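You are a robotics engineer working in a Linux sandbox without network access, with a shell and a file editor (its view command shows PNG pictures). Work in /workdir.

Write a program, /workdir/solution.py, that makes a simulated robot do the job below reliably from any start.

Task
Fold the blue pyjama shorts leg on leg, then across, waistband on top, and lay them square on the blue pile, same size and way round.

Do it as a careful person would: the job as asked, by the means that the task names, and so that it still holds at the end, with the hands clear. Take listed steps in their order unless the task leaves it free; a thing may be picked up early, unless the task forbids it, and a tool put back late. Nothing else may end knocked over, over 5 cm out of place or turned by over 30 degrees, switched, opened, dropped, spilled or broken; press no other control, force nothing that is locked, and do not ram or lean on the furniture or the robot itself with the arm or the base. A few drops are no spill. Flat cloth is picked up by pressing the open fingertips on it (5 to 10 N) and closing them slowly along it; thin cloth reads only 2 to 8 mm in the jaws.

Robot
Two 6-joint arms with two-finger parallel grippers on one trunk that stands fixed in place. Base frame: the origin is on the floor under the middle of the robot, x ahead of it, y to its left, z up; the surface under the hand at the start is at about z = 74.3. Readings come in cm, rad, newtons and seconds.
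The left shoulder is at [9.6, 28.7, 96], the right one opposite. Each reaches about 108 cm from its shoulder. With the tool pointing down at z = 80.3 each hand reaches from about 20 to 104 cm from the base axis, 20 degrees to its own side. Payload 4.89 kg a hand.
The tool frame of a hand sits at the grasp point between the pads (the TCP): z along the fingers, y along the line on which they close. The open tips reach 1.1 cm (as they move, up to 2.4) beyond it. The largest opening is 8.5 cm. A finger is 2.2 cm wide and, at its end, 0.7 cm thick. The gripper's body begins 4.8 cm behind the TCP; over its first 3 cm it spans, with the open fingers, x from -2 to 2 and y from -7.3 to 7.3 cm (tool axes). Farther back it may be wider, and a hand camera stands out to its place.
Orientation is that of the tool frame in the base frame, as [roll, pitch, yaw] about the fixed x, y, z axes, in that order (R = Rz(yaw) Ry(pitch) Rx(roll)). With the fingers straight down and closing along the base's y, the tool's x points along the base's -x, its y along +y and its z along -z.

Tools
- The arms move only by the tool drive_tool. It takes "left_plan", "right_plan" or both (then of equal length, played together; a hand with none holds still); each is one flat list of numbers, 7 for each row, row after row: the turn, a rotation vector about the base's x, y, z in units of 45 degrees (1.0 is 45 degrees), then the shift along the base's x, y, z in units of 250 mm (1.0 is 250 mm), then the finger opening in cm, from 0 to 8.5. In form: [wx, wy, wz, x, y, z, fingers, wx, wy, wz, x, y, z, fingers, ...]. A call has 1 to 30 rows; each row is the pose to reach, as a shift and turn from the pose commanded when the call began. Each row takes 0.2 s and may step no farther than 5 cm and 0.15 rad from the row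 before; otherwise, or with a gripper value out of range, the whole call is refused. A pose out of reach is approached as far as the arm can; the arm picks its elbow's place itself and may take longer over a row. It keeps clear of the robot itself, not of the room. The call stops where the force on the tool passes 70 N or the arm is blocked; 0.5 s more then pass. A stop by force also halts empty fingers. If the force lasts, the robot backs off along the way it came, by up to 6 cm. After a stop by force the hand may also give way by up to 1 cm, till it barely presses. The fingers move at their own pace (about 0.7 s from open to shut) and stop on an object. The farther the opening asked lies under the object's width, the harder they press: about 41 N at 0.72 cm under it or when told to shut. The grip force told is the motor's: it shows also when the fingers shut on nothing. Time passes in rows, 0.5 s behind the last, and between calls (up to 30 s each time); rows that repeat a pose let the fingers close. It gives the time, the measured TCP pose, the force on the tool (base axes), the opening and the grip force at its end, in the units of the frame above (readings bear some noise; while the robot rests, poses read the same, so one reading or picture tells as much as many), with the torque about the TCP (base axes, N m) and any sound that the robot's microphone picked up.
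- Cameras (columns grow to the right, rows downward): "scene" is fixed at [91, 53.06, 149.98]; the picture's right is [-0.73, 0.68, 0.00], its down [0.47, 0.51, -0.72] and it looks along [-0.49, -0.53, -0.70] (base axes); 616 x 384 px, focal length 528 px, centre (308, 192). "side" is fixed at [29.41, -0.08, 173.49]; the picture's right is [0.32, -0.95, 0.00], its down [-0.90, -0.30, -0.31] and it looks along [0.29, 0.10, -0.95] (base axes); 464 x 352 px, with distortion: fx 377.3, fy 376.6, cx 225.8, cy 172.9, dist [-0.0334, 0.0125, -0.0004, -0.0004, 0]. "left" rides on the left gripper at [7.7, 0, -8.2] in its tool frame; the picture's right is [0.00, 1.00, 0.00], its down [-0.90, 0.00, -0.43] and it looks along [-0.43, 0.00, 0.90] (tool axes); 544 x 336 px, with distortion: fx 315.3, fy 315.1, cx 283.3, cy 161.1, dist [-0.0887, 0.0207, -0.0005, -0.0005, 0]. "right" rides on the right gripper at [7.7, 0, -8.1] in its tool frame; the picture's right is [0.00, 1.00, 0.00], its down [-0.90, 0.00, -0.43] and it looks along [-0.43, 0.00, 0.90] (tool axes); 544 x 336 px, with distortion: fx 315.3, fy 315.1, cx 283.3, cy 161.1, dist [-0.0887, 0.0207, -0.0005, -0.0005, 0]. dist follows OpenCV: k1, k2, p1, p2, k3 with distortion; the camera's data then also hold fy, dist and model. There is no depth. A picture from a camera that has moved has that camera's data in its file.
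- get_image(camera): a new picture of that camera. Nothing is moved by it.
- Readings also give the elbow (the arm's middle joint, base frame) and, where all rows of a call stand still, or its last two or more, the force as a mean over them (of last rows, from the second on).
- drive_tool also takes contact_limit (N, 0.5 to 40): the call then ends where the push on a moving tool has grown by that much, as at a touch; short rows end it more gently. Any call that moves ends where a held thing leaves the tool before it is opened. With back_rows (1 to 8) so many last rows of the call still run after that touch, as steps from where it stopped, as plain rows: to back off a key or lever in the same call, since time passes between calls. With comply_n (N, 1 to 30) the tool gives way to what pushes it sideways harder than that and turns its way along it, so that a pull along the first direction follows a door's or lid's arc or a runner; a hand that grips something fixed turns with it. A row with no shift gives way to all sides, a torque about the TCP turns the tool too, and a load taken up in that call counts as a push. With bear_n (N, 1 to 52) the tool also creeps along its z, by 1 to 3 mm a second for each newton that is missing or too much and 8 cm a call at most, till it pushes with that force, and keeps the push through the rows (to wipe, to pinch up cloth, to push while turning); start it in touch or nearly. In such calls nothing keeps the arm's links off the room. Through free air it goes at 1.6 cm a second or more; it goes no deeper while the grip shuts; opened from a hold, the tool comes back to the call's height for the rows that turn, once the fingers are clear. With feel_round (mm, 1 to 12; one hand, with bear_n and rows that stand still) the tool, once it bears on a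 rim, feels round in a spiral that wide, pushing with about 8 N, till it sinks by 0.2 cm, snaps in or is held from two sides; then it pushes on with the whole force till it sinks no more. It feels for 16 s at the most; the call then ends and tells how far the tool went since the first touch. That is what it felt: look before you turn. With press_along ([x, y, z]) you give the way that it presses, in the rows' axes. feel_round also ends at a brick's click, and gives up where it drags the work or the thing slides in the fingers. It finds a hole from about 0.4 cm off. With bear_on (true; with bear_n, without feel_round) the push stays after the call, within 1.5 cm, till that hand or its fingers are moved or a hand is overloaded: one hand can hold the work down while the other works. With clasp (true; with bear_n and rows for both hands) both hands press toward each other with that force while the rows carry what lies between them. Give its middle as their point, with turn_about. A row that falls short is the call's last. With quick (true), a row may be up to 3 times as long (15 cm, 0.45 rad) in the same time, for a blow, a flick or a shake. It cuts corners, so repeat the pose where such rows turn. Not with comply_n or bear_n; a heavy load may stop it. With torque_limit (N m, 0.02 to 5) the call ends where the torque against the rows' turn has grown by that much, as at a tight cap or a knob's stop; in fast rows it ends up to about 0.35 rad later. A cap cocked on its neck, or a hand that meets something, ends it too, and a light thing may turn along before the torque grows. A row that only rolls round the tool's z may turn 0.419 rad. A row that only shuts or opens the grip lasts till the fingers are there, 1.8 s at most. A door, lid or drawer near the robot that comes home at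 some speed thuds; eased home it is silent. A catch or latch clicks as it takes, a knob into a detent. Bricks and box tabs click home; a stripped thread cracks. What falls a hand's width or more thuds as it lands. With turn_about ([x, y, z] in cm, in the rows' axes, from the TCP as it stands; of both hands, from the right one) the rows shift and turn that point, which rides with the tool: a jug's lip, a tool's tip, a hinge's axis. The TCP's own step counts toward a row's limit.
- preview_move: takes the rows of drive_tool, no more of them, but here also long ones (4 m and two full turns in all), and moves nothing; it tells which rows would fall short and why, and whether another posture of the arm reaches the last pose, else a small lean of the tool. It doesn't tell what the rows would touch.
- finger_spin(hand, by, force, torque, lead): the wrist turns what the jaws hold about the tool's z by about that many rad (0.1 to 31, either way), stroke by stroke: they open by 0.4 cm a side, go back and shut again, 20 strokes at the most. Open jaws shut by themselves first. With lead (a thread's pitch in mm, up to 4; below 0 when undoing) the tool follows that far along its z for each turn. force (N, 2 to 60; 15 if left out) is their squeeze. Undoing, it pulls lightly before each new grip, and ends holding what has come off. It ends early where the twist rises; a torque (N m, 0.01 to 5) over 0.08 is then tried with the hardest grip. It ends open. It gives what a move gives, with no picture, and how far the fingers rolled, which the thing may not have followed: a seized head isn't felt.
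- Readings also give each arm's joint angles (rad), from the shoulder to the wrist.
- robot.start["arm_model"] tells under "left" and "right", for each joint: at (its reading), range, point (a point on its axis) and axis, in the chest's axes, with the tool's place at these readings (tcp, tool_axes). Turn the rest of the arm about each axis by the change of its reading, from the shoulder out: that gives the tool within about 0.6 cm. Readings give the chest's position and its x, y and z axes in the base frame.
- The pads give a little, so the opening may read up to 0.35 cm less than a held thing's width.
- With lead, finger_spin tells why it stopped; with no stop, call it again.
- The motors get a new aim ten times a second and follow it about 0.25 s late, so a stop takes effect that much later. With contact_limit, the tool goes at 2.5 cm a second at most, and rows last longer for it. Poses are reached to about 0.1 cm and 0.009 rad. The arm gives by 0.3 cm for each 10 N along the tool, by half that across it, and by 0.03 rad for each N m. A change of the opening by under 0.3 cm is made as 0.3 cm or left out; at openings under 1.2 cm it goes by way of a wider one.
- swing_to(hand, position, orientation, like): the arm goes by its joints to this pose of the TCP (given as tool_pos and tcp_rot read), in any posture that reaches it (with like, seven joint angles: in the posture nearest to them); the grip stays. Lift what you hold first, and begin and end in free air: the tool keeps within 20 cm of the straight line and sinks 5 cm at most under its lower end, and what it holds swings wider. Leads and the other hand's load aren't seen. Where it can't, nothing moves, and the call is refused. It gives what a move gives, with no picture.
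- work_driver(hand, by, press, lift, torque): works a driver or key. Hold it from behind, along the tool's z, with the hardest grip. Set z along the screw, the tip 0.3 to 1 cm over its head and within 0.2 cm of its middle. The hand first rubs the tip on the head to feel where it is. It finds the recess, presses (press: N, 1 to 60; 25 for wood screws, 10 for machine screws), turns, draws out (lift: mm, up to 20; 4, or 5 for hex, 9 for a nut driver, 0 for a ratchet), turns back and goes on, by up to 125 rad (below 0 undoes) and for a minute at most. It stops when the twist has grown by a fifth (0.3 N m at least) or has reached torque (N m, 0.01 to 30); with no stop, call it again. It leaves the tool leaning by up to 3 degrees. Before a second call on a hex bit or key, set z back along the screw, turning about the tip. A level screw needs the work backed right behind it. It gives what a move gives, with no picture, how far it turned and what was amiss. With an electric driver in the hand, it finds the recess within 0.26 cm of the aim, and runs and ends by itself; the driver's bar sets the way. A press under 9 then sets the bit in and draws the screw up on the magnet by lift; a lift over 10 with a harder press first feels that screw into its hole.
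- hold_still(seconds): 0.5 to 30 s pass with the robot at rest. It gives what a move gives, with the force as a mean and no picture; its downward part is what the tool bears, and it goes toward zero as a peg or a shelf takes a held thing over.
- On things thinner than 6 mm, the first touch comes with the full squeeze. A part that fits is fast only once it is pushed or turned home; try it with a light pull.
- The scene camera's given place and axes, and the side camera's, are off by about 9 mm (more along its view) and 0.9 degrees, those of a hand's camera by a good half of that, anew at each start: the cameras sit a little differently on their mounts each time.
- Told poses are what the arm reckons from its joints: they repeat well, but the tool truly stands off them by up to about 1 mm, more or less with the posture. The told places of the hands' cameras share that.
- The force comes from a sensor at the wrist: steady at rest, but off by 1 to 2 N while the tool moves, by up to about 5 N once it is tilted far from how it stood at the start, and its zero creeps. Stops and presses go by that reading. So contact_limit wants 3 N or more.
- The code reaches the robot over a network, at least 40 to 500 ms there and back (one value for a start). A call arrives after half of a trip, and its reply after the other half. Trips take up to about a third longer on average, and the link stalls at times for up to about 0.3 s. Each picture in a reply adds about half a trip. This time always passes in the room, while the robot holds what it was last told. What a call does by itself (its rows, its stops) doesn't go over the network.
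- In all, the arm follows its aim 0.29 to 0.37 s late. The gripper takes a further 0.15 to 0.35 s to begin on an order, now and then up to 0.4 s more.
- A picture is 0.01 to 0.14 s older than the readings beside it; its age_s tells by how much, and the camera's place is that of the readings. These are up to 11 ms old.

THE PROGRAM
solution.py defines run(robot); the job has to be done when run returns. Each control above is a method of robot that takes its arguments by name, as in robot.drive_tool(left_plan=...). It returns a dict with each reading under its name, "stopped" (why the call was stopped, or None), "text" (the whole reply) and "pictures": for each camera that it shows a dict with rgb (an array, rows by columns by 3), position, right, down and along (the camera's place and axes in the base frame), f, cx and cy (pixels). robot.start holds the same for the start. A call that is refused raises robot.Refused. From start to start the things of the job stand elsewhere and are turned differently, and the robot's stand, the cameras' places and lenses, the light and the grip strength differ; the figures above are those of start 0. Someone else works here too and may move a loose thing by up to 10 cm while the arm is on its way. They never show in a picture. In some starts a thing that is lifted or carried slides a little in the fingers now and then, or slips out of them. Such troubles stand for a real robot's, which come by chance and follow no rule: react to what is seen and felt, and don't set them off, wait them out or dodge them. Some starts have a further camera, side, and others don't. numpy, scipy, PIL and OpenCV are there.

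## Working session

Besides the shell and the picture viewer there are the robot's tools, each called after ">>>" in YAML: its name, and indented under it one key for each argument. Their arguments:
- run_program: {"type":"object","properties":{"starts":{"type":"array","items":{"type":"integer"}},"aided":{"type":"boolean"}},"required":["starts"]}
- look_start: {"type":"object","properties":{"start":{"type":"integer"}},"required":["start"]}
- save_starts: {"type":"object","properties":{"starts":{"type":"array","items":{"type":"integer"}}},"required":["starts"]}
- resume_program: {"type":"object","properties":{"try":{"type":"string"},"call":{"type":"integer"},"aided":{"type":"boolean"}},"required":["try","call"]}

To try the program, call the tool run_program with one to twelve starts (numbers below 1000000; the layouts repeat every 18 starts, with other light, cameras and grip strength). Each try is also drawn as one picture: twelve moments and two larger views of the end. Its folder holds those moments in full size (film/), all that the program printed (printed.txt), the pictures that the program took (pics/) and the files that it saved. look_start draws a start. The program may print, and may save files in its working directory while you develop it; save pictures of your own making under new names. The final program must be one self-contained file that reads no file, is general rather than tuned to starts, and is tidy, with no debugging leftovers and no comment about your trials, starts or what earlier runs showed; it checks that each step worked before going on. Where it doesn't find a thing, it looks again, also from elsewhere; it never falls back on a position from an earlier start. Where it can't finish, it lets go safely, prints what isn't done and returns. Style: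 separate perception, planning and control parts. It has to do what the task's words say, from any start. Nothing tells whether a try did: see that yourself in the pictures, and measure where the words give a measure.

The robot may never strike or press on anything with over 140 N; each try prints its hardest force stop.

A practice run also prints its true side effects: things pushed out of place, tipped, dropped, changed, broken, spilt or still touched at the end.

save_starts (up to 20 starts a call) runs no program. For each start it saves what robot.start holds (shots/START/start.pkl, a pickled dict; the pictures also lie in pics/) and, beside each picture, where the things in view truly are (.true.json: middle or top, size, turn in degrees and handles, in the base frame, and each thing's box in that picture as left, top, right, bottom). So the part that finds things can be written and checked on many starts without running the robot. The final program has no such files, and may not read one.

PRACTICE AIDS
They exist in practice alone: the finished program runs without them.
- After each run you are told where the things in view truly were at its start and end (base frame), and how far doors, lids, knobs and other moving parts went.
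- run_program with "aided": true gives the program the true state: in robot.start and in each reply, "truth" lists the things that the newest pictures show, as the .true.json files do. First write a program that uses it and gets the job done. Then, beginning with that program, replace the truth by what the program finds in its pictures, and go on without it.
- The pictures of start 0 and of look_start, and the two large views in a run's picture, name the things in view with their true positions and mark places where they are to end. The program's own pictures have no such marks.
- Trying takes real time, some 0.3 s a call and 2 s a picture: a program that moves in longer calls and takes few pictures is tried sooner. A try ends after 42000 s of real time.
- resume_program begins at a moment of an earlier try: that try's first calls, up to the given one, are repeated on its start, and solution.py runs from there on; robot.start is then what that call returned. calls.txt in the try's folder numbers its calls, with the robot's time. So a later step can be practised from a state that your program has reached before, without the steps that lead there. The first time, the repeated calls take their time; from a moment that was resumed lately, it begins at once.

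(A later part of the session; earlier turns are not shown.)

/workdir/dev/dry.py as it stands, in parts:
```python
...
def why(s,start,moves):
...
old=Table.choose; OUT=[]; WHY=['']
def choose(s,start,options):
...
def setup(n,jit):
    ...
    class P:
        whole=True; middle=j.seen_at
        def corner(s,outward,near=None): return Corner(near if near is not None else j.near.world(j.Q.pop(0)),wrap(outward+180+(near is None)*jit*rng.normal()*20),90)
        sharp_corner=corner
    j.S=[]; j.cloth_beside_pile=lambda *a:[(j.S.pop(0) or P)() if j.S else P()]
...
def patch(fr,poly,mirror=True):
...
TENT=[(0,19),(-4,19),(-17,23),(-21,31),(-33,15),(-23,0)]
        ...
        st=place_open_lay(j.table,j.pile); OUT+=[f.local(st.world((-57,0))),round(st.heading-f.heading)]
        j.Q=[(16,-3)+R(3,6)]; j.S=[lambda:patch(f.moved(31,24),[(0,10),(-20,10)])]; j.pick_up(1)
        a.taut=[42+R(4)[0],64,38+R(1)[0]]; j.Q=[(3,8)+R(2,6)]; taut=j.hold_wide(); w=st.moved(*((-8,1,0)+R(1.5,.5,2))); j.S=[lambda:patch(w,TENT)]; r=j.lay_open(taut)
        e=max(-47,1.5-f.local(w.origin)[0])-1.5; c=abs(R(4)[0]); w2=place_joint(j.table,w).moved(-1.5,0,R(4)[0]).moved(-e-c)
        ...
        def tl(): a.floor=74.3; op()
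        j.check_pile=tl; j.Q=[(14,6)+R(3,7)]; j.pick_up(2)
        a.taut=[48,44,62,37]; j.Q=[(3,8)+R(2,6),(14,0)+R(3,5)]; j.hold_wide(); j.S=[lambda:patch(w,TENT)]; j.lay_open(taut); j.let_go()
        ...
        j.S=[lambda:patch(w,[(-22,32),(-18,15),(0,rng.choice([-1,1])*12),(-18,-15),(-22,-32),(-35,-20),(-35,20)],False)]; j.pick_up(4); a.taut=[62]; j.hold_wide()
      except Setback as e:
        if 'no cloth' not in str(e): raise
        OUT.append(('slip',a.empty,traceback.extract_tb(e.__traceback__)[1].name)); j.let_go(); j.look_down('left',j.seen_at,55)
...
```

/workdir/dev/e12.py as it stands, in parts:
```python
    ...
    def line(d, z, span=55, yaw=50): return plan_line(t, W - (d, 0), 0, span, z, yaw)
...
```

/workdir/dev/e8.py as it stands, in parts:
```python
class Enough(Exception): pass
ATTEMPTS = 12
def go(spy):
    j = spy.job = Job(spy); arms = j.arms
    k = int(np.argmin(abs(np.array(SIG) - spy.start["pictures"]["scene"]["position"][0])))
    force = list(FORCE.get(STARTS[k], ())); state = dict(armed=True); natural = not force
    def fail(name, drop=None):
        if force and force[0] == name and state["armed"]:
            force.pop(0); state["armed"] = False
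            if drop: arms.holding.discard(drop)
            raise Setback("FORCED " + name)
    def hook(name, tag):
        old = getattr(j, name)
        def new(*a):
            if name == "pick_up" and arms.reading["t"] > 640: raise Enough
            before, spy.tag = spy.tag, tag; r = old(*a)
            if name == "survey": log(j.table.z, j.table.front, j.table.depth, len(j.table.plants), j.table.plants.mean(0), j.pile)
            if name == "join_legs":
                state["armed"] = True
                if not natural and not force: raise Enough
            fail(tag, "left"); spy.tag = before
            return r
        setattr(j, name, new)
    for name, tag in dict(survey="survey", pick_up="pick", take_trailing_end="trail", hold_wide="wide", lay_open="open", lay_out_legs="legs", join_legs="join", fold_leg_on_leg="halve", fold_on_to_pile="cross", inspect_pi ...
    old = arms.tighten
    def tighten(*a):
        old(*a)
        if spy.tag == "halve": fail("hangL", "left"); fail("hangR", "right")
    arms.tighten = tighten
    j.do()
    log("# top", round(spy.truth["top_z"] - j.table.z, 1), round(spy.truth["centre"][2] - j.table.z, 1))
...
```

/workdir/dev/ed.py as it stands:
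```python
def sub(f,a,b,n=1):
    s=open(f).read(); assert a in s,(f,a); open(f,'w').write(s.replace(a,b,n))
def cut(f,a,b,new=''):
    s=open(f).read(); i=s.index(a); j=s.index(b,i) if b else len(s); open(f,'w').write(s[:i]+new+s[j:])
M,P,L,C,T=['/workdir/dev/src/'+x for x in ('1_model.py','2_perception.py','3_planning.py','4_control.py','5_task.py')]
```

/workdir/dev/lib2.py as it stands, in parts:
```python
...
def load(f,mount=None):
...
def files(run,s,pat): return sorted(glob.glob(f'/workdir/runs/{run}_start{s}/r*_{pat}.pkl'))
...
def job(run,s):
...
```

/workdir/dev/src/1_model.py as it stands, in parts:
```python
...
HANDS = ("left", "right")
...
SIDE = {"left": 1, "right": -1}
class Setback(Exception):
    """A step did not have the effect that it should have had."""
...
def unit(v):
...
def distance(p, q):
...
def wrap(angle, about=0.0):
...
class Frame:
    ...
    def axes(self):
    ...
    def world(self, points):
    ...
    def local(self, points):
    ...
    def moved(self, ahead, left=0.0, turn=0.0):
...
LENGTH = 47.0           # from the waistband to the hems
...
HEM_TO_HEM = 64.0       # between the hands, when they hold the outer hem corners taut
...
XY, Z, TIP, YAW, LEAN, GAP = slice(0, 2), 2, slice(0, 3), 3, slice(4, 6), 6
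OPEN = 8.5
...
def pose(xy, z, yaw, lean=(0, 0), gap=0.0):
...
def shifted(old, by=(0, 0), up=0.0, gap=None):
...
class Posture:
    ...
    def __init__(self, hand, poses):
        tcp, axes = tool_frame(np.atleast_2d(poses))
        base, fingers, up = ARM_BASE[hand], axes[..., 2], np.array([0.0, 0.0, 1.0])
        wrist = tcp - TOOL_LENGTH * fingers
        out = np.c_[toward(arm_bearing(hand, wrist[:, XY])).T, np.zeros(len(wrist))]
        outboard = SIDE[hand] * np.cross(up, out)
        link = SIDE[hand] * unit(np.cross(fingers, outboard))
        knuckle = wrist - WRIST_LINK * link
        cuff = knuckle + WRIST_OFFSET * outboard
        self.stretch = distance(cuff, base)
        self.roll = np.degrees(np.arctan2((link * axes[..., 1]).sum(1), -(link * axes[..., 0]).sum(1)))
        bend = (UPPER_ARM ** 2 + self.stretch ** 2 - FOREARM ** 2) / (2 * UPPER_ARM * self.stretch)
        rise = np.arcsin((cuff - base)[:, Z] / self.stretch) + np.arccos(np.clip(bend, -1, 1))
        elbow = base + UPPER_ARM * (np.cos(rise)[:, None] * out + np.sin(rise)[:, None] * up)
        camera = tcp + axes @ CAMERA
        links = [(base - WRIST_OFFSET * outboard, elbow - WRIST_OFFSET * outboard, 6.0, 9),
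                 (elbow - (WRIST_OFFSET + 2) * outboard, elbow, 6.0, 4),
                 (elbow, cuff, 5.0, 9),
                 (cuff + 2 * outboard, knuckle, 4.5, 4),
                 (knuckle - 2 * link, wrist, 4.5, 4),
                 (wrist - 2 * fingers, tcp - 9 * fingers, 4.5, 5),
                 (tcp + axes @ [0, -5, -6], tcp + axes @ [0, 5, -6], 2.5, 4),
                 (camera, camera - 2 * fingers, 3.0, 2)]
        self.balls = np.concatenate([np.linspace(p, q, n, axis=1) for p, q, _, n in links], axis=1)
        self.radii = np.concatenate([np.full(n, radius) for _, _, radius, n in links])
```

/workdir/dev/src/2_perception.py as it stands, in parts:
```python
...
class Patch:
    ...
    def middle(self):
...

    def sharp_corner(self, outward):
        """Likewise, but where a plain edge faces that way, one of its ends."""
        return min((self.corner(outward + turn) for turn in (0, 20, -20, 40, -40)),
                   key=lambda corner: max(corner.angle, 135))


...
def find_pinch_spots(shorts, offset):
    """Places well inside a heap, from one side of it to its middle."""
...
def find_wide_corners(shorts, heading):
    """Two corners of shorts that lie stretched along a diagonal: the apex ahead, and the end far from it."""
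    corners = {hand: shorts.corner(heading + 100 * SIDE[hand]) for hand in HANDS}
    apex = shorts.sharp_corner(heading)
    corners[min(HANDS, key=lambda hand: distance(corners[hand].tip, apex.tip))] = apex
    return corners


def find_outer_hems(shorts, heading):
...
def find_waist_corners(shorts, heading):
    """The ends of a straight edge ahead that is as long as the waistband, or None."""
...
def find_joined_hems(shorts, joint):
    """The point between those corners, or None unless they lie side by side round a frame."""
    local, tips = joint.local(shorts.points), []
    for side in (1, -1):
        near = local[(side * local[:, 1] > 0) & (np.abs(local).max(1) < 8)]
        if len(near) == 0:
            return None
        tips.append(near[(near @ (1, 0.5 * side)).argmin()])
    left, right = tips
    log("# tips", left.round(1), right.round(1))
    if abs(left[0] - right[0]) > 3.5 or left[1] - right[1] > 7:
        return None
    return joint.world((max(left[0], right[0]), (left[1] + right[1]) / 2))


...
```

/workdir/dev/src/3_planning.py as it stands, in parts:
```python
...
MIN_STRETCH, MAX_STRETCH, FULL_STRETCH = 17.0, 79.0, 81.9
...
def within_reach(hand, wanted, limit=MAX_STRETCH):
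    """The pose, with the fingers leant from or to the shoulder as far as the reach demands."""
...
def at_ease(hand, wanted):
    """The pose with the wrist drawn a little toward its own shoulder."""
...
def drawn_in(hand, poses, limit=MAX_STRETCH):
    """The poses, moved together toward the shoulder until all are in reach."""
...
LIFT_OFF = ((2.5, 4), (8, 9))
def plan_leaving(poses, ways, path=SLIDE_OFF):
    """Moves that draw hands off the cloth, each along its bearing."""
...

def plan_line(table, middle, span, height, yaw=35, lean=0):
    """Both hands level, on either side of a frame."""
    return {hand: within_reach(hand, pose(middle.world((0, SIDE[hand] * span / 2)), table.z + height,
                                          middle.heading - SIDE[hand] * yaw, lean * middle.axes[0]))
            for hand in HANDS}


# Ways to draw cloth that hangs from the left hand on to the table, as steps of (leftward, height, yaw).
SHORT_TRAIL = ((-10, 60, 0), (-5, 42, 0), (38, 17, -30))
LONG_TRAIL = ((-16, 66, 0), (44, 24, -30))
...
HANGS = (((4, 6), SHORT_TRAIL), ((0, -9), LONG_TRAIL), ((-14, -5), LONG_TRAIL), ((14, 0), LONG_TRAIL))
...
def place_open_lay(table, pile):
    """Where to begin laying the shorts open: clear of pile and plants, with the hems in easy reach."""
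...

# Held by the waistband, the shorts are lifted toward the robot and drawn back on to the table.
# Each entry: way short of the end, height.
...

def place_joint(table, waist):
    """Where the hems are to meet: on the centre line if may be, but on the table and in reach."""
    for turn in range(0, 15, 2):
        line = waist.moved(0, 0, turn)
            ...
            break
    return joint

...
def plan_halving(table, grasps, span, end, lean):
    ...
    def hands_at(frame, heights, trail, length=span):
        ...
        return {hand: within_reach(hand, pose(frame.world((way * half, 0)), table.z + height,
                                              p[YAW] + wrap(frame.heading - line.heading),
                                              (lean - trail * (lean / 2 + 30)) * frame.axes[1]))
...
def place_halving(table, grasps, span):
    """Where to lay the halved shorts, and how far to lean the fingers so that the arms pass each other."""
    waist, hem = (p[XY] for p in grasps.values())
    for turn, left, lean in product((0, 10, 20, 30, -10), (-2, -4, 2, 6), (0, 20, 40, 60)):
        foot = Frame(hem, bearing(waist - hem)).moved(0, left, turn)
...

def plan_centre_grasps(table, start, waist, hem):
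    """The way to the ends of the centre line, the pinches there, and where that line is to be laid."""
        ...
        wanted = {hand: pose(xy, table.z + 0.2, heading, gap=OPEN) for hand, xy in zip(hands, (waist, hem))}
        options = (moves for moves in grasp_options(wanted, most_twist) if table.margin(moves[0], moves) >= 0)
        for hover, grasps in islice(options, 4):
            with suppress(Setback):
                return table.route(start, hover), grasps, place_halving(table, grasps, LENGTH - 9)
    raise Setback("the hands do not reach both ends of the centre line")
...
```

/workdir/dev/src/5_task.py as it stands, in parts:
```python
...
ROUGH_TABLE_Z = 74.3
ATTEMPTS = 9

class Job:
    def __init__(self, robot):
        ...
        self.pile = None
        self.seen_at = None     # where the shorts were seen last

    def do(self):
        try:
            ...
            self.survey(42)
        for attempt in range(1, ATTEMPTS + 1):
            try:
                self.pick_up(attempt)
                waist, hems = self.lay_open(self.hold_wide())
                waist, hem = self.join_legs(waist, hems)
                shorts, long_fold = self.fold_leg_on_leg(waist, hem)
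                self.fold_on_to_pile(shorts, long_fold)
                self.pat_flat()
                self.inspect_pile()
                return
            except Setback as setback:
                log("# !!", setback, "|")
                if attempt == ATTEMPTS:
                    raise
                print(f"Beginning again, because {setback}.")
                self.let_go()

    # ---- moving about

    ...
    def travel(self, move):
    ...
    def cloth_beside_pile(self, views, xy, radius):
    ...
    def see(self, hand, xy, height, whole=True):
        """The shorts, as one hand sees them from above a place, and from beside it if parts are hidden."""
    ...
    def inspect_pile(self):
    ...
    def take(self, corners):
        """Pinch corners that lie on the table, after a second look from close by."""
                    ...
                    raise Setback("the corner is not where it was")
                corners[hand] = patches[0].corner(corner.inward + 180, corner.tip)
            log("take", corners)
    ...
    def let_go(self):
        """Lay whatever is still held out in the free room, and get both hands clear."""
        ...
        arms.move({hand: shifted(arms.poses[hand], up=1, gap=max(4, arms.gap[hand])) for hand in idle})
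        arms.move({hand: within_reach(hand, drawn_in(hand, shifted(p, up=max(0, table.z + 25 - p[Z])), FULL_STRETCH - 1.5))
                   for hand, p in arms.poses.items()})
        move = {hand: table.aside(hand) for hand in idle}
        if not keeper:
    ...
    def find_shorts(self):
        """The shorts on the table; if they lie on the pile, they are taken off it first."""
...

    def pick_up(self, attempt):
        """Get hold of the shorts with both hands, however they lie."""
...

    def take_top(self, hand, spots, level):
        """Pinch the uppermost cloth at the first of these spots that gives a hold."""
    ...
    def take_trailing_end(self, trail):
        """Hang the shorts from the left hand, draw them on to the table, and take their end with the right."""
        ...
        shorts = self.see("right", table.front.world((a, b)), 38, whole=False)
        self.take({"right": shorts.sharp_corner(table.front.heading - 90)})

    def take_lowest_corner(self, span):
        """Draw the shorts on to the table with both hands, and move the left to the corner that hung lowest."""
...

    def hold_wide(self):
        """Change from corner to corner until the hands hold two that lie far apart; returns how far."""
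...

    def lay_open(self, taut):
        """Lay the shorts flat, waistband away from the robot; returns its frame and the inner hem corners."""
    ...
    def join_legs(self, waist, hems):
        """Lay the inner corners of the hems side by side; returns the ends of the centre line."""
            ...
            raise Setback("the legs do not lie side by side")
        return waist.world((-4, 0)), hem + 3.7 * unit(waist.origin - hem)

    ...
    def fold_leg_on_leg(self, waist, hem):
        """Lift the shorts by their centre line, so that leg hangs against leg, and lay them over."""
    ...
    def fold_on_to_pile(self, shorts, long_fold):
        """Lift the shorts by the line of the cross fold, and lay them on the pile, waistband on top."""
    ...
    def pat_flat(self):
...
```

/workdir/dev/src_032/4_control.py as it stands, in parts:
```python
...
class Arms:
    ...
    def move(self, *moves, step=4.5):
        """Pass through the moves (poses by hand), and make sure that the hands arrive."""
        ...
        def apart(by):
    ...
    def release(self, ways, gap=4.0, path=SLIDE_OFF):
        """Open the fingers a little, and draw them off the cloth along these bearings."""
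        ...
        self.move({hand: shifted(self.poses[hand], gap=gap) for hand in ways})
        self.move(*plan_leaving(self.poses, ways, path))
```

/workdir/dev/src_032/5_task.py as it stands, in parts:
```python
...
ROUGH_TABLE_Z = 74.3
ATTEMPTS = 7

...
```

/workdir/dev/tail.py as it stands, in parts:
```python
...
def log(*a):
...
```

View /workdir/dev/m.jpg

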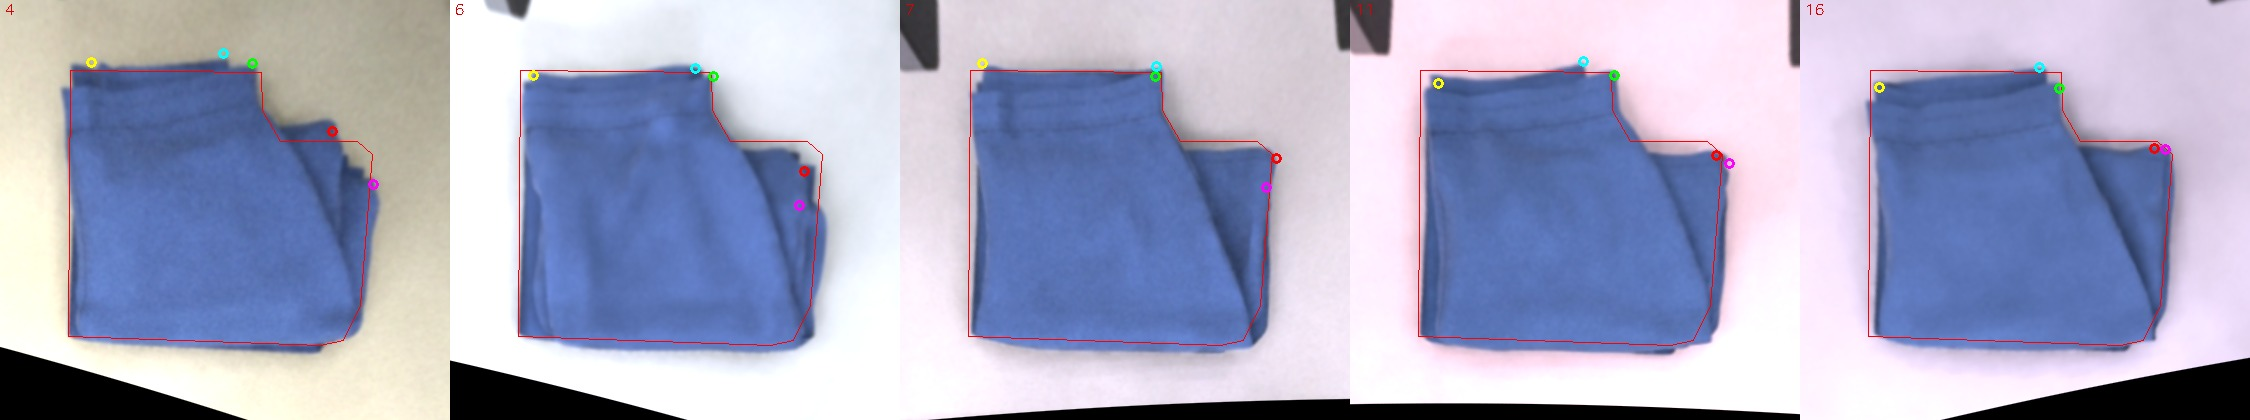

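```bash
cd /workdir/dev; grep -E "^(26[5-9]|27[01]) " ../runs/033_start5/log.txt | cut -c1-230; awk '/^--- 269/,/^--- 271/' ../runs/033_start5/text.txt | grep -viE "torque|chest|gripper_force|opening|contact" | cut -c1-330; python raw.py 033 0 'r0.*(trail|wide)|r1[01].*(trail|wide)' 4 0.7; cp m.jpg m1.jpg; python last.py '033:0,2,3,5,13,14,15' 'left_open|left_legs' 7 0.33 '(31,44)' "'all'"
```

```text
265 t=539 halve:do/new/fold_leg_on_leg/tighten/tighten/move n=1 | l [ 87.13   2.04 109.63] F[ 3.8 -3.  -2. ] w0.68 g7.2 | r [ 50.79  -6.05 101.5 ] F[ 0.3 -1.5  0.4] w0.4 g53.7 
266 t=542 halve:do/new/fold_leg_on_leg/move n=11 | l [ 84.39  -9.89 100.48] F[ 3.  -2.1 -1.7] w0.64 g7.0 | r [ 51.49 -29.   102.76] F[-0.2 -1.4 -0.8] w0.4 g54.1 
267 t=548 halve:do/new/fold_leg_on_leg/move n=22 | l [89.64 19.31 77.15] F[-0.8 -1.1  0.6] w0.64 g7.0 | r [50.15 20.07 77.16] F[ 1.4 -1.1  1.1] w0.4 g53.1 
268 t=549 halve:do/new/fold_leg_on_leg/release/move n=1 | l [89.63 19.29 77.08] F[ 1.1  0.  -0.2] w3.04 g0.0 | r [50.15 20.05 77.1 ] F[-0.5 -0.3  0.4] w3.0 g0.0 
269 t=551 halve:do/new/fold_leg_on_leg/release/move n=6 | l [89.73 22.84 81.07] F[ 0.   0.3 -0.2] w3.04 g0.1 | r [50.19 23.4  79.73] F[-0.6  0.4  0.2] w3.0 g0.0 
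270 t=552 halve:do/let_go/move n=1 | l [89.79 22.78 82.01] F[ 0.   0.2 -0.3] w4.04 g0.1 | r [50.22 23.38 80.66] F[-0.6 -0.1 -0.3] w4.0 g0.1 
271 t=553 halve:do/let_go/move n=5 | l [89.71 22.84 85.72] F[ 0.6 -0.4 -0.4] w4.04 g0.0 | r [50.21 23.39 81.51] F[-0.7 -0.1  0. ] w4.0 g0.0 
--- 269
t: 550.6
left_tool_pos: [89.73, 22.84, 81.07]
left_tcp_rot: [-3.137, 0.005, 3.117]
left_joint angles: [0.066, 1.065, 0.0, 0.799, 1.869, 1.567, 0.042]
left_elbow: [43.09, 38.79, 116.61]
right_tool_pos: [50.19, 23.4, 79.73]
right_tcp_rot: [-3.136, 0.002, 3.122]
right_joint angles: [0.808, 0.901, 0.0, 1.161, 2.058, 1.576, 0.826]
right_elbow: [28.5, -17.51, 122.4]
right hand out of reach, approached as far as the arm can: row 3 (row 3: the arm would meet the other arm; short by 1.4 cm and 0.0 rad)
left joints allow a turn about the tool's z of: [2.967, -2.967]
right joints allow a turn about the tool's z of: [2.094, -3.84]
--- 270
t: 552.4
left_tool_pos: [89.79, 22.78, 82.01]
left_tcp_rot: [-3.138, 0.005, 3.117]
left_joint angles: [0.068, 1.059, 0.0, 0.787, 1.852, 1.567, 0.044]
left_elbow: [42.9, 38.8, 116.8]
right_tool_pos: [50.22, 23.38, 80.66]
right_tcp_rot: [-3.136, 0.002, 3.122]
right_joint angles: [0.806, 0.888, 0.0, 1.155, 2.042, 1.576, 0.826]
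right_elbow: [28.31, -17.71, 122.81]
left joints allow a turn about the tool's z of: [2.967, -2.967]
right joints allow a turn about the tool's z of: [2.094, -3.84]
--- 271
```

View /workdir/dev/m1.jpg

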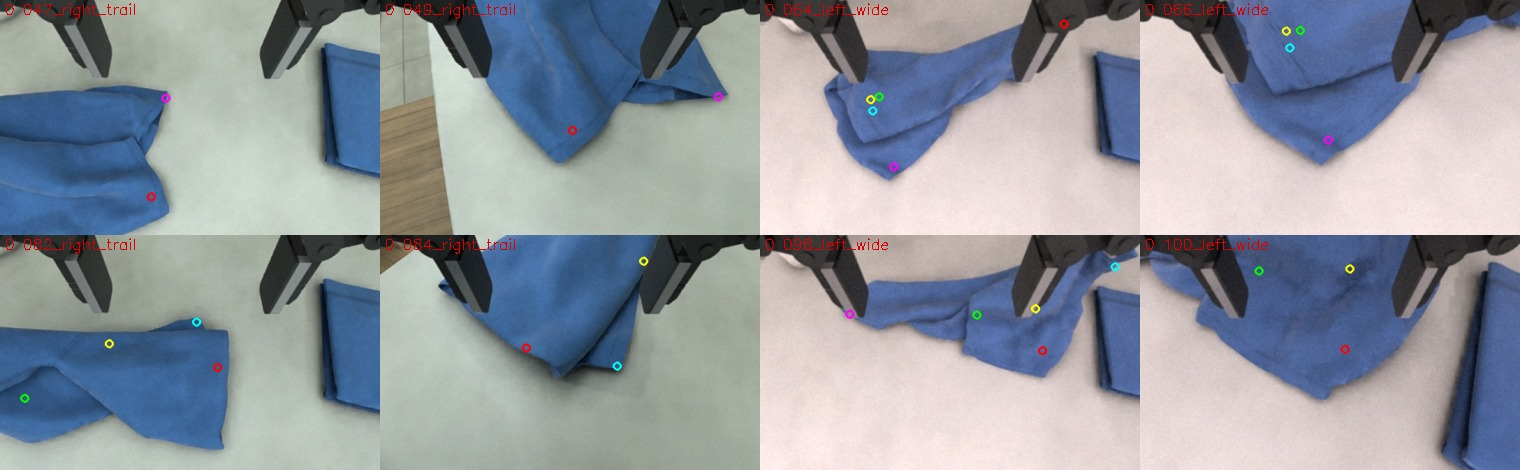

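View /workdir/dev/m.jpg

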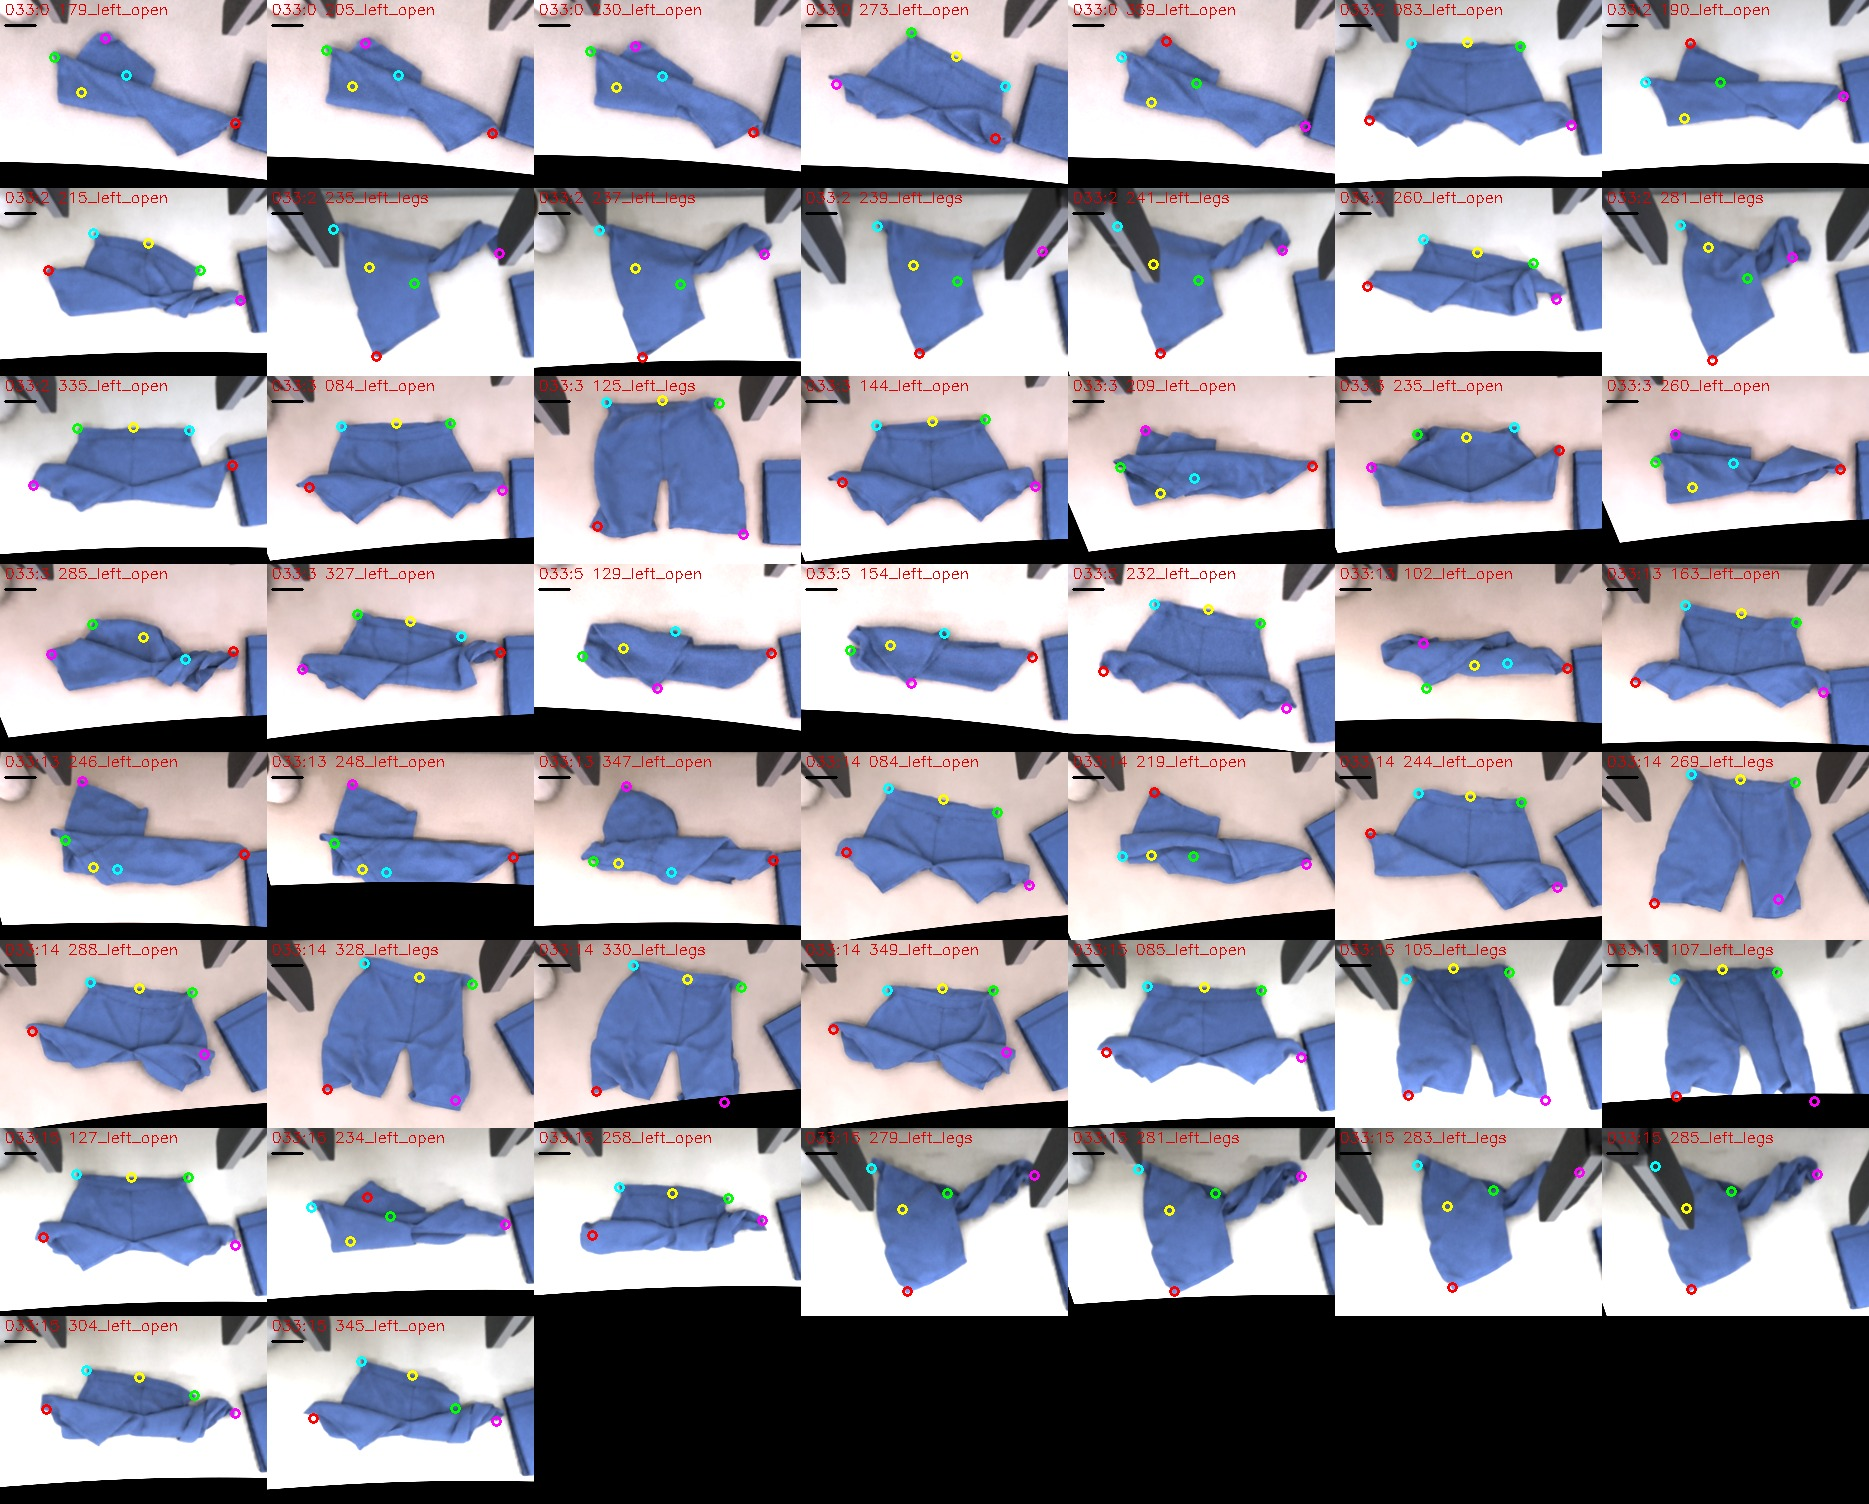

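```bash
cd /workdir/dev; cat > t13.py <<'E'
from dry import *
import lib2; lib2.log=lambda *a:None
j=job('033',5)
for zl,zr in ((77,77),(81.07,79.73),(82,80.66),(85.7,81.5)):
    P={'left':pose((89.73,22.84),zl-2.3,-1.4,gap=3),'right':pose((50.19,23.4),zr-2.3,-1,gap=3)}; print(why(j.table,P,[P]))
E
python t13.py; cat > t14.py <<'E'
from lib2 import *
import lib2; lib2.log=lambda *a:None
ims=[]
for run in ('030','032','033'):
  for d in sorted(glob.glob(f'/workdir/runs/{run}_*'),key=lambda d:int(d.split('start')[1].split('_')[0])):
    s=d.split('start')[1]; j=job(run,s); F=[f for f in files(run,s,'right_*') if 'survey' not in f]; v=load(F[0]); p=j.cloth_beside_pile([v],v.eye[:2],70)[0]
    T=[t for t in v.r.get('truth') or [] if 'own_corners' in t]
    if not T: continue
    C=np.array(T[0]['own_corners'])[:,:2]; h=j.table.front.heading
    print(run,s,'A-B',(j.table.front.local(C[0])-j.table.front.local(C[1])).round(),[round(float(distance(p.sharp_corner(h+t).tip,C[1]))) for t in (-90,-80,-70,-60)],end=' | ')
    G=[f for f in files(run,s,'left_*') if f>F[1]]
    if G:
        v=load(G[0]); p=j.cloth_beside_pile([v],v.eye[:2],70)[0]; T=[t for t in v.r.get('truth') or [] if 'own_corners' in t]
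        if T: C=np.array(T[0]['own_corners'])[:,:2]; print([round(float(distance(p.sharp_corner(h+t).tip,C[0]))) for t in (150,165,180,195,210)],end='')
    print()
E
python t14.py
```

```text
m0.2 apart 3.2@0/1 elbow-tool str 75-75.0 68-68.0 roll 3 47 low 7.0
m-0.3 apart 2.7@0/1 elbow-tool str 75-75.4 68-68.2 roll 3 47 low 9.7
m-0.6 apart 2.4@0/1 elbow-tool str 76-75.5 68-68.4 roll 3 47 low 10.6
m-0.0 apart 3.0@0/1 elbow-tool str 76-76.1 68-68.5 roll 3 47 low 11.5
030 0 A-B [-10.   9.] [0, 0, 0, 0] | [3, 2, 2, 2, 2]
030 1 A-B [-12.   4.] [1, 1, 1, 1] | 
030 2 A-B [-7.  9.] [0, 0, 0, 0] | [2, 2, 2, 2, 2]
030 4 A-B [-10.  11.] [1, 1, 1, 1] | [3, 3, 3, 3, 36]
030 6 A-B [-8. 13.] [1, 1, 1, 1] | [2, 2, 2, 2, 2]
030 7 A-B [-4.  7.] [0, 0, 0, 0] | [3, 3, 3, 3, 3]
030 12 A-B [-5. 10.] [1, 1, 1, 1] | [3, 3, 3, 3, 3]
030 13 A-B [-16.   8.] [1, 1, 1, 1] | [2, 2, 2, 2, 2]
030 14 A-B [-12.  11.] [1, 1, 1, 1] | [2, 2, 2, 2, 2]
030 15 A-B [-8. 15.] [1, 1, 1, 1] | [2, 2, 2, 2, 2]
030 16 A-B [-9. 10.] [0, 0, 0, 1] | [3, 3, 3, 3, 3]
030 17 A-B [-11.  10.] [1, 1, 1, 1] | [3, 3, 3, 3, 3]
032 0 A-B [-9.  4.] [1, 1, 1, 1] | [3, 3, 3, 3, 3]
032 1 A-B [-15.   6.] [1, 1, 1, 1] | [2, 2, 2, 2, 2]
032 3 A-B [-14.   8.] [1, 1, 1, 1] | [17, 17, 4, 4, 4]
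032 5 A-B [-17.  11.] [1, 1, 1, 1] | [2, 2, 2, 2, 2]
032 6 A-B [-10.  13.] [1, 1, 1, 1] | [3, 3, 3, 3, 3]
032 8 A-B [-14.   5.] [1, 1, 1, 1] | [2, 2, 2, 2, 2]
032 9 A-B [-14.   6.] [1, 1, 1, 1] | [3, 3, 3, 3, 3]
032 10 A-B [-12.   6.] [1, 1, 1, 1] | [3, 3, 3, 3, 3]
032 11 A-B [-11.  10.] [0, 0, 0, 0] | [2, 2, 2, 2, 2]
032 12 A-B [-16.   6.] [1, 1, 1, 1] | [2, 2, 2, 2, 2]
032 16 A-B [-14.   8.] [1, 1, 1, 1] | [2, 2, 2, 2, 2]
032 17 A-B [-7.  7.] [1, 1, 1, 1] | [3, 3, 3, 3, 3]
033 0 A-B [-18.   2.] [21, 1, 1, 1] | [39, 39, 39, 39, 39]
033 2 A-B [-14.  10.] [0, 0, 0, 0] | [3, 3, 3, 3, 3]
033 3 A-B [-11.  10.] [1, 1, 1, 1] | [3, 3, 3, 3, 3]
033 4 A-B [-11.  10.] [1, 1, 1, 1] | [2, 2, 2, 2, 2]
033 5 A-B [-17.   5.] [1, 1, 1, 1] | [3, 3, 3, 3, 3]
033 6 A-B [-11.  12.] [1, 1, 1, 1] | [2, 2, 2, 2, 2]
033 7 A-B [-17.   4.] [1, 1, 1, 1] | [3, 2, 2, 2, 2]
033 11 A-B [-5.  9.] [0, 0, 0, 0] | [3, 3, 3, 3, 3]
033 13 A-B [-21.   3.] [0, 1, 1, 1] | [14, 14, 14, 14, 14]
033 14 A-B [-18.   9.] [1, 1, 1, 1] | [3, 3, 3, 3, 3]
033 15 A-B [-9. 13.] [1, 1, 1, 1] | [2, 2, 2, 2, 2]
033 16 A-B [-13.   9.] [0, 0, 0, 0] | [2, 2, 2, 2, 2]
```

```bash
cd /workdir/dev; cp -r src src_033; cat > x.py <<'E'
from ed import *
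sub(M,'elbow, 6.0, 4)','elbow, 6.6, 4)')
sub(P,'''    apex = shorts.sharp_corner(heading)
''','''    apex = shorts.corner(heading)
''')
sub(P,'''    def sharp_corner(self''','''    def corner_again(self, old):
        """A corner that was seen before; it is sought farther afield if it has left its place."""
        corner = self.corner(old.inward + 180, old.tip, within=4 + distance(self.points, old.tip).min())
        if distance(corner.tip, old.tip) < 3 and corner.angle < 200:
            return corner
        return self.corner(old.inward + 180, old.tip)

    def sharp_corner(self''')
sub(P,'"""Likewise, but where a plain edge faces that way, one of its ends."""','"""A corner along a bearing; where a plain edge faces that way, one of its ends."""')
sub(T,'patches[0].corner(corner.inward + 180, corner.tip)','patches[0].corner_again(corner)')
sub(T,'shorts.sharp_corner(table.front.heading - 90)','shorts.sharp_corner(table.front.heading - 73)')
# lines with kept yaws
cut(L,'def plan_line','# Ways to draw cloth','''def plan_line(table, middle, span, height, yaw=35, lean=0, like=None):
    """Both hands level, on either side of a frame; turned inward by `yaw`, or else as in the poses `like`."""
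    return {hand: within_reach(hand, pose(middle.world((0, SIDE[hand] * span / 2)), table.z + height,
                                          like[hand][YAW] if like else middle.heading - SIDE[hand] * yaw,
                                          lean * middle.axes[0]))
            for hand in HANDS}


''')
cut(L,'# Held by the waistband, the shorts','def place_joint','''# Cloth that hangs between the hands is drawn on to the table away from the robot, or toward it.
# Each entry: way back from the far end of the free room, height.
LAY_AWAY = ((13, 20), (30, 50), (53, 51), (52, 48), (35, 36), (5, 4))
LAY_TOWARD = ((25, 52), (5, 51), (6, 47), (54, 4.5))


def plan_laying(table, start, far_end, span, path):
    last_way = table.front.local(far_end.origin)[0] - 3
    path = *path[:-1], (min(path[-1][0], last_way), path[-1][1])
    return table.choose(start, ([plan_line(table, far_end.moved(-max(way, short), -right * way), span, height,
                                           lean=25 + steeper * height, like=like) for way, height in path]
                                for like, right, short, steeper
                                in product((start, None), (0, 0.1, 0.2), (0, 9), (0, -0.5, 0.5))))


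''')
cut(L,'def plan_centre_grasps','        options = (moves for','''def plan_centre_grasps(table, start, *ends):
    """The way to the frames at the waist and the hems, the pinches there, and where to lay their line."""
    for most_twist, hands in product((0, 15), (HANDS, HANDS[::-1])):
        wanted = {hand: pose(end.origin, table.z + 0.2, end.heading, gap=OPEN) for hand, end in zip(hands, ends)}
''')
sub(L,'''p[YAW] + wrap(frame.heading - line.heading),''','''frame.heading + 180 * round((p[YAW] - line.heading) / 180),''')
sub(L,'''product((0, 10, 20, 30, -10), (-2, -4, 2, 6), (0, 20, 40, 60))''','''product((0, 10, 20, 30, -10), (-2, -4, 2, 6), (0, 20, 40, 60))''')
sub(L,'place_halving(table, grasps, LENGTH - 9)','place_halving(table, grasps, LENGTH - 8)')
sub(T,'return waist.world((-4, 0)), hem + 3.7 * unit(waist.origin - hem)','return waist.moved(-4), hem.moved(3.7)')
sub(P,'"""The point between those corners,','"""The frame between those corners,')
sub(P,'return joint.world((max(left[0], right[0]), (left[1] + right[1]) / 2))','return joint.moved(max(left[0], right[0]), (left[1] + right[1]) / 2)')
sub(C,'''        self.move(*plan_leaving(self.poses, ways, path))''','''        with suppress(Setback):     # the cloth is free even if one arm holds up the other
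            self.move(*plan_leaving(self.poses, ways, path))''')
cut(T,'        for attempt in range(1, ATTEMPTS + 1):','    # ---- moving about','''        for attempt in range(1, ATTEMPTS + 1):
            try:
                if attempt > 1:
                    self.let_go()
                waist, hems = self.lay_open(self.take_hems())
                waist, hem = self.join_legs(waist, hems)
                shorts, long_fold = self.fold_leg_on_leg(waist, hem)
                self.fold_on_to_pile(shorts, long_fold)
                self.pat_flat()
                self.inspect_pile()
                return
            except Setback as setback:
                log("# !!", setback, "|")
                if attempt == ATTEMPTS:
                    raise
                print(f"Beginning again, because {setback}.")

''')
sub(T,'''        self.seen_at = None     # where the shorts were seen last
''','''        self.seen_at = None     # where the shorts were seen last
        self.hangs = 0          # how often they were picked up as a heap
''')
cut(T,'        arms.move({hand: within_reach(hand, drawn_in(','        move = {hand: table.aside','''        raised = {hand: shifted(p, up=max(0, table.z + 25 - p[Z])) for hand, p in arms.poses.items()}
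        with suppress(Setback):
            self.travel({hand: at_ease(hand, drawn_in(hand, p, FULL_STRETCH - 1.5)) for hand, p in raised.items()})
''')
cut(T,'    def pick_up','    def take_top','''    def take_hems(self):
        """Get hold of the outer hem corners, however the shorts lie; returns how far apart they pull taut."""
        shorts, heading = self.find_shorts(), self.near.heading
        for _ in range(5):
            waist = shorts.area > 800 and find_waist_corners(shorts, heading)
            log("# pick", round(shorts.area), bool(waist), np.ptp(self.near.local(shorts.edge)[:, 1]).round())
            if waist:
                self.take(waist)
                self.take(find_outer_hems(self.lay_down(LAY_AWAY, self.arms.span + 1), heading))
                return self.hang_taut()
            if np.ptp(self.near.local(shorts.edge)[:, 1]) > LENGTH:
                self.take(find_wide_corners(shorts, heading))
                taut = self.hang_taut(like=self.arms.poses)
            else:
                taut = self.open_heap(shorts)
                if self.hangs == 1:     # two far corners may well be the hems; laying them open will tell
                    return taut
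            shorts = self.lay_down(LAY_TOWARD, min(taut - 2, 57))
        raise Setback("the waistband would not come into view")

''')
cut(T,'    def hold_wide','    def lay_open','''    def hang_taut(self, like=None):
        """Lift the shorts between the hands; returns how far apart these are when the cloth is taut."""
        arms = self.arms
        span = np.clip(arms.span - 1, 22, 54)
        arms.move(*self.table.choose(arms.poses, ([plan_line(self.table, self.near, span, 48, like=poses)]
                                                  for poses in (like, None))))
        arms.tighten(HEM_TO_HEM + 4, 1)
        log("span", arms.span)
        return min(arms.span + 0.5, HEM_TO_HEM)

    def open_heap(self, shorts):
        """Pick up a heap, and change from corner to corner until the hands hold two that lie far apart."""
        offset, trail = HANGS[self.hangs % len(HANGS)]
        self.hangs += 1
        self.take_top("left", find_pinch_spots(shorts, offset @ self.near.axes), 0)
        self.take_trailing_end(trail)
        for changing in (*HANDS, *HANDS, None):
            taut = self.hang_taut()
            if taut > HEM_TO_HEM - 8:
                return taut
            if changing == "left":
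                self.take_lowest_corner(taut - 0.5)
            elif changing == "right":
                self.go(plan_line(self.table, self.near, min(taut - 1, 34), 58))
                self.arms.release({"right": self.near.heading - 90}, gap=OPEN, path=LIFT_OFF)
                self.take_trailing_end(LONG_TRAIL)
        raise Setback("the shorts would not spread")

    def lay_down(self, path, span):
        """Draw what hangs between the hands on to the table, and look at it."""
        table, arms = self.table, self.arms
        far_end = place_open_lay(table, self.pile)
        arms.move(*plan_laying(table, arms.poses, far_end, span, path), step=3.5)
        arms.release({hand: far_end.heading + 90 * SIDE[hand] for hand in HANDS})
        return self.see("left", far_end.world((-35, 0)), 62)

''')
sub(T,'ATTEMPTS = 9','ATTEMPTS = 7')
D='dry.py'
sub(D,'''j.pick_up(1)
        a.taut=[42+R(4)[0],64,38+R(1)[0]]; j.Q=[(3,8)+R(2,6)]; taut=j.hold_wide();''','''j.hangs=0
        a.taut=[42+R(4)[0],64,38+R(1)[0]]; j.Q+=[(3,8)+R(2,6)]; taut=j.take_hems();''')
cut(D,'j.Q=[(14,6)+R(3,7)]','      except Setback as e:\n        if','''j.Q=[(14,6)+R(3,7),(3,8)+R(2,6),(14,0)+R(3,5)]; a.taut=[48,44,62,62,62]; w3=st.moved(-20)
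        j.S+=[None]*6+[lambda:patch(w3,[(-30,30),(-24,20),(0,rng.choice([-1,1])*16),(-24,-20),(-30,-30),(-35,-20),(-35,20)],False),None,None,lambda:patch(st.moved(-14),TENT),None,None,lambda:patch(st.moved(-4),[(0,19),(-4,19),(-25,27),(-46,25),(-46,0)])]; j.take_hems()
''')
sub(D,'        sharp_corner=corner','        sharp_corner=corner; corner_again=lambda s,c:c')
E8='e8.py'
sub(E8,'pick_up="pick"','take_hems="pick"'); sub(E8,'hold_wide="wide"','open_heap="wide"'); sub(E8,'lay_out_legs=','lay_down='); sub(E8,'name == "pick_up" and arms.reading["t"] > 640','name in ("take_hems", "open_heap") and arms.reading["t"] > 640')
E
python x.py; (python dry.py 'range(3)' 0 1 2 4 6 7 > a.txt & python dry.py 'range(3)' 12 13 14 15 16 17 > b.txt; wait); cat a.txt b.txt | cut -c1-260
```

```text
0 0 ok [ 3. 37.] -14 ('left', -14, 60) (array([ 4. , -4.2]),) 195
0 1 ok [ 3. 37.] -14 ('left', -10, 60) (array([ 4. , -4.2]),) 195
0 2 ok [ 3. 37.] -14 ('left', -10, 60) (array([ 4. , -4.2]),) 197
1 0 ok [-0. 41.] 6 ('left', 6, 60) (array([ 4. , -4.2]),) 197 
    MARGIN move/release/lay_down m-1.1 apart 26.4@0/5 knuck-knuck str 51-56.4 71-74.6 roll 155 113 low 7.8
1 1 ok [ 0. 41.] 6 ('left', 1, 60) (array([ 4. , -4.2]),) 198 
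    MARGIN move/release/lay_down m-1.1 apart 26.4@0/5 knuck-knuck str 52-58.0 72-75.7 roll 154 114 low 7.8
1 2 ok [ 0. 41.] 6 ('left', 2, 60) (array([ 4. , -4.2]),) 198 
    MARGIN move/release/lay_down m-1.1 apart 26.4@0/5 knuck-knuck str 53-58.3 73-76.3 roll 154 113 low 7.8
2 0 ok [ 4.71 33.  ] -2 ('left', -2, 0) (array([ 4. , -4.2]),) 194
2 1 ok [ 6.07 31.  ] 2 ('left', 0, 0) (array([ 4. , -4.2]),) 190
2 2 ok [ 6.33 31.  ] 2 ('left', 5, 0) (array([ 4. , -4.2]),) 193 
    MARGIN move/tighten/hang_taut m-2.2 apart 36.6@16/17 elbow-elbow str 55-55.2 58-59.6 roll 179 78 low 16.0 
    MARGIN move/lay_down/take_hems m-2.1 apart 36.7@0/22 elbow-elbow str 55-69.6 58-74.7 roll 179 84 low 16.0 
    MARGIN move/release/lay_down m-1.5 apart 34.4@5/6 elbow-elbow str 22-23.3 22-23.0 roll 176 87 low 8.9
4 0 ok [-4. 31.] -2 ('left', 28, 0) (array([ 4. , -4.2]),) 196
4 1 ok [-6. 32.] -2 ('left', 31, 0) (array([ 4. , -4.2]),) 197
4 2 ok [-5. 32.] -2 ('left', 29, 0) (array([ 4. , -4.2]),) 197
6 0 ok [ 3. 33.] -2 ('left', 8, 0) (array([-0.5, -3.2]),) 199
6 1 ok [ 3. 34.] -2 ('left', 3, 20) (array([-3.4, -1.3]),) 195
6 2 ok [ 3. 34.] -2 ('left', 10, 0) (array([-2. , -2.3]),) 200 
    MARGIN move/release/lay_down m-1.1 apart 41.1@4/5 elbow-elbow str 26-33.3 25-31.5 roll 174 84 low 7.6
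7 0 ok [ 3.05 33.  ] -2 ('left', -2, 40) (array([ 4. , -4.2]),) 193
7 1 ok [ 3. 32.] -2 ('left', -9, 40) (array([ 4. , -4.2]),) 193
7 2 ok [ 3.94 33.  ] -2 ('left', 2, 40) (array([ 4. , -4.2]),) 189
12 0 ok [ 2. 37.] -10 ('left', 10, 0) (array([ 4. , -4.2]),) 198
12 1 ok [ 3. 39.] -14 ('left', 10, 20) (array([ 4. , -4.2]),) 198
12 2 ok [ 2. 37.] -10 ('left', 1, 40) (array([ 2. , -4.2]),) 195
13 0 ok [ 8.19 32.  ] -2 ('left', -2, 20) (array([ 4. , -4.2]),) 193
13 1 ok [ 8.91 32.  ] -2 ('left', 1, 20) (array([ 4. , -4.2]),) 190
13 2 ok [ 7.59 32.  ] -2 ('left', -3, 20) (array([ 4. , -4.2]),) 190
14 0 ok [ 3.96 38.  ] -14 ('left', -14, 20) (array([ 4. , -4.2]),) 196
14 1 ok [ 4.05 38.  ] -14 ('left', -16, 20) (array([ 4. , -4.2]),) 197
14 2 ok [ 3.58 38.  ] -14 ('left', -15, 20) (array([ 4. , -4.2]),) 195
15 0 ok [ 3. 34.] -2 ('left', -2, 20) (array([ 4. , -4.2]),) 194
15 1 ok [ 3. 34.] -2 ('left', 0, 40) (array([ 4. , -4.2]),) 196
15 2 ok [ 3. 34.] -2 ('left', 2, 0) (array([ 4. , -4.2]),) 195
16 0 ok [-9. 34.] 2 ('left', 12, 60) (array([ 4. , -4.2]),) 195
16 1 ok [-9. 34.] 2 ('left', 13, 60) (array([ 4. , -4.2]),) 194
16 2 ok [-10.  32.] 2 ('left', 20, 60) (array([ 4. , -4.2]),) 197
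17 0 ok [-1. 30.] 2 ('left', 22, 0) (array([-4.4, -0.7]),) 197
17 1 ok [-3. 34.] 2 ('left', 20, 20) (array([-6.4, -0.4]),) 197
17 2 ok [-3. 34.] 2 ('left', 27, 0) (array([-4.9, -0.4]),) 197
```

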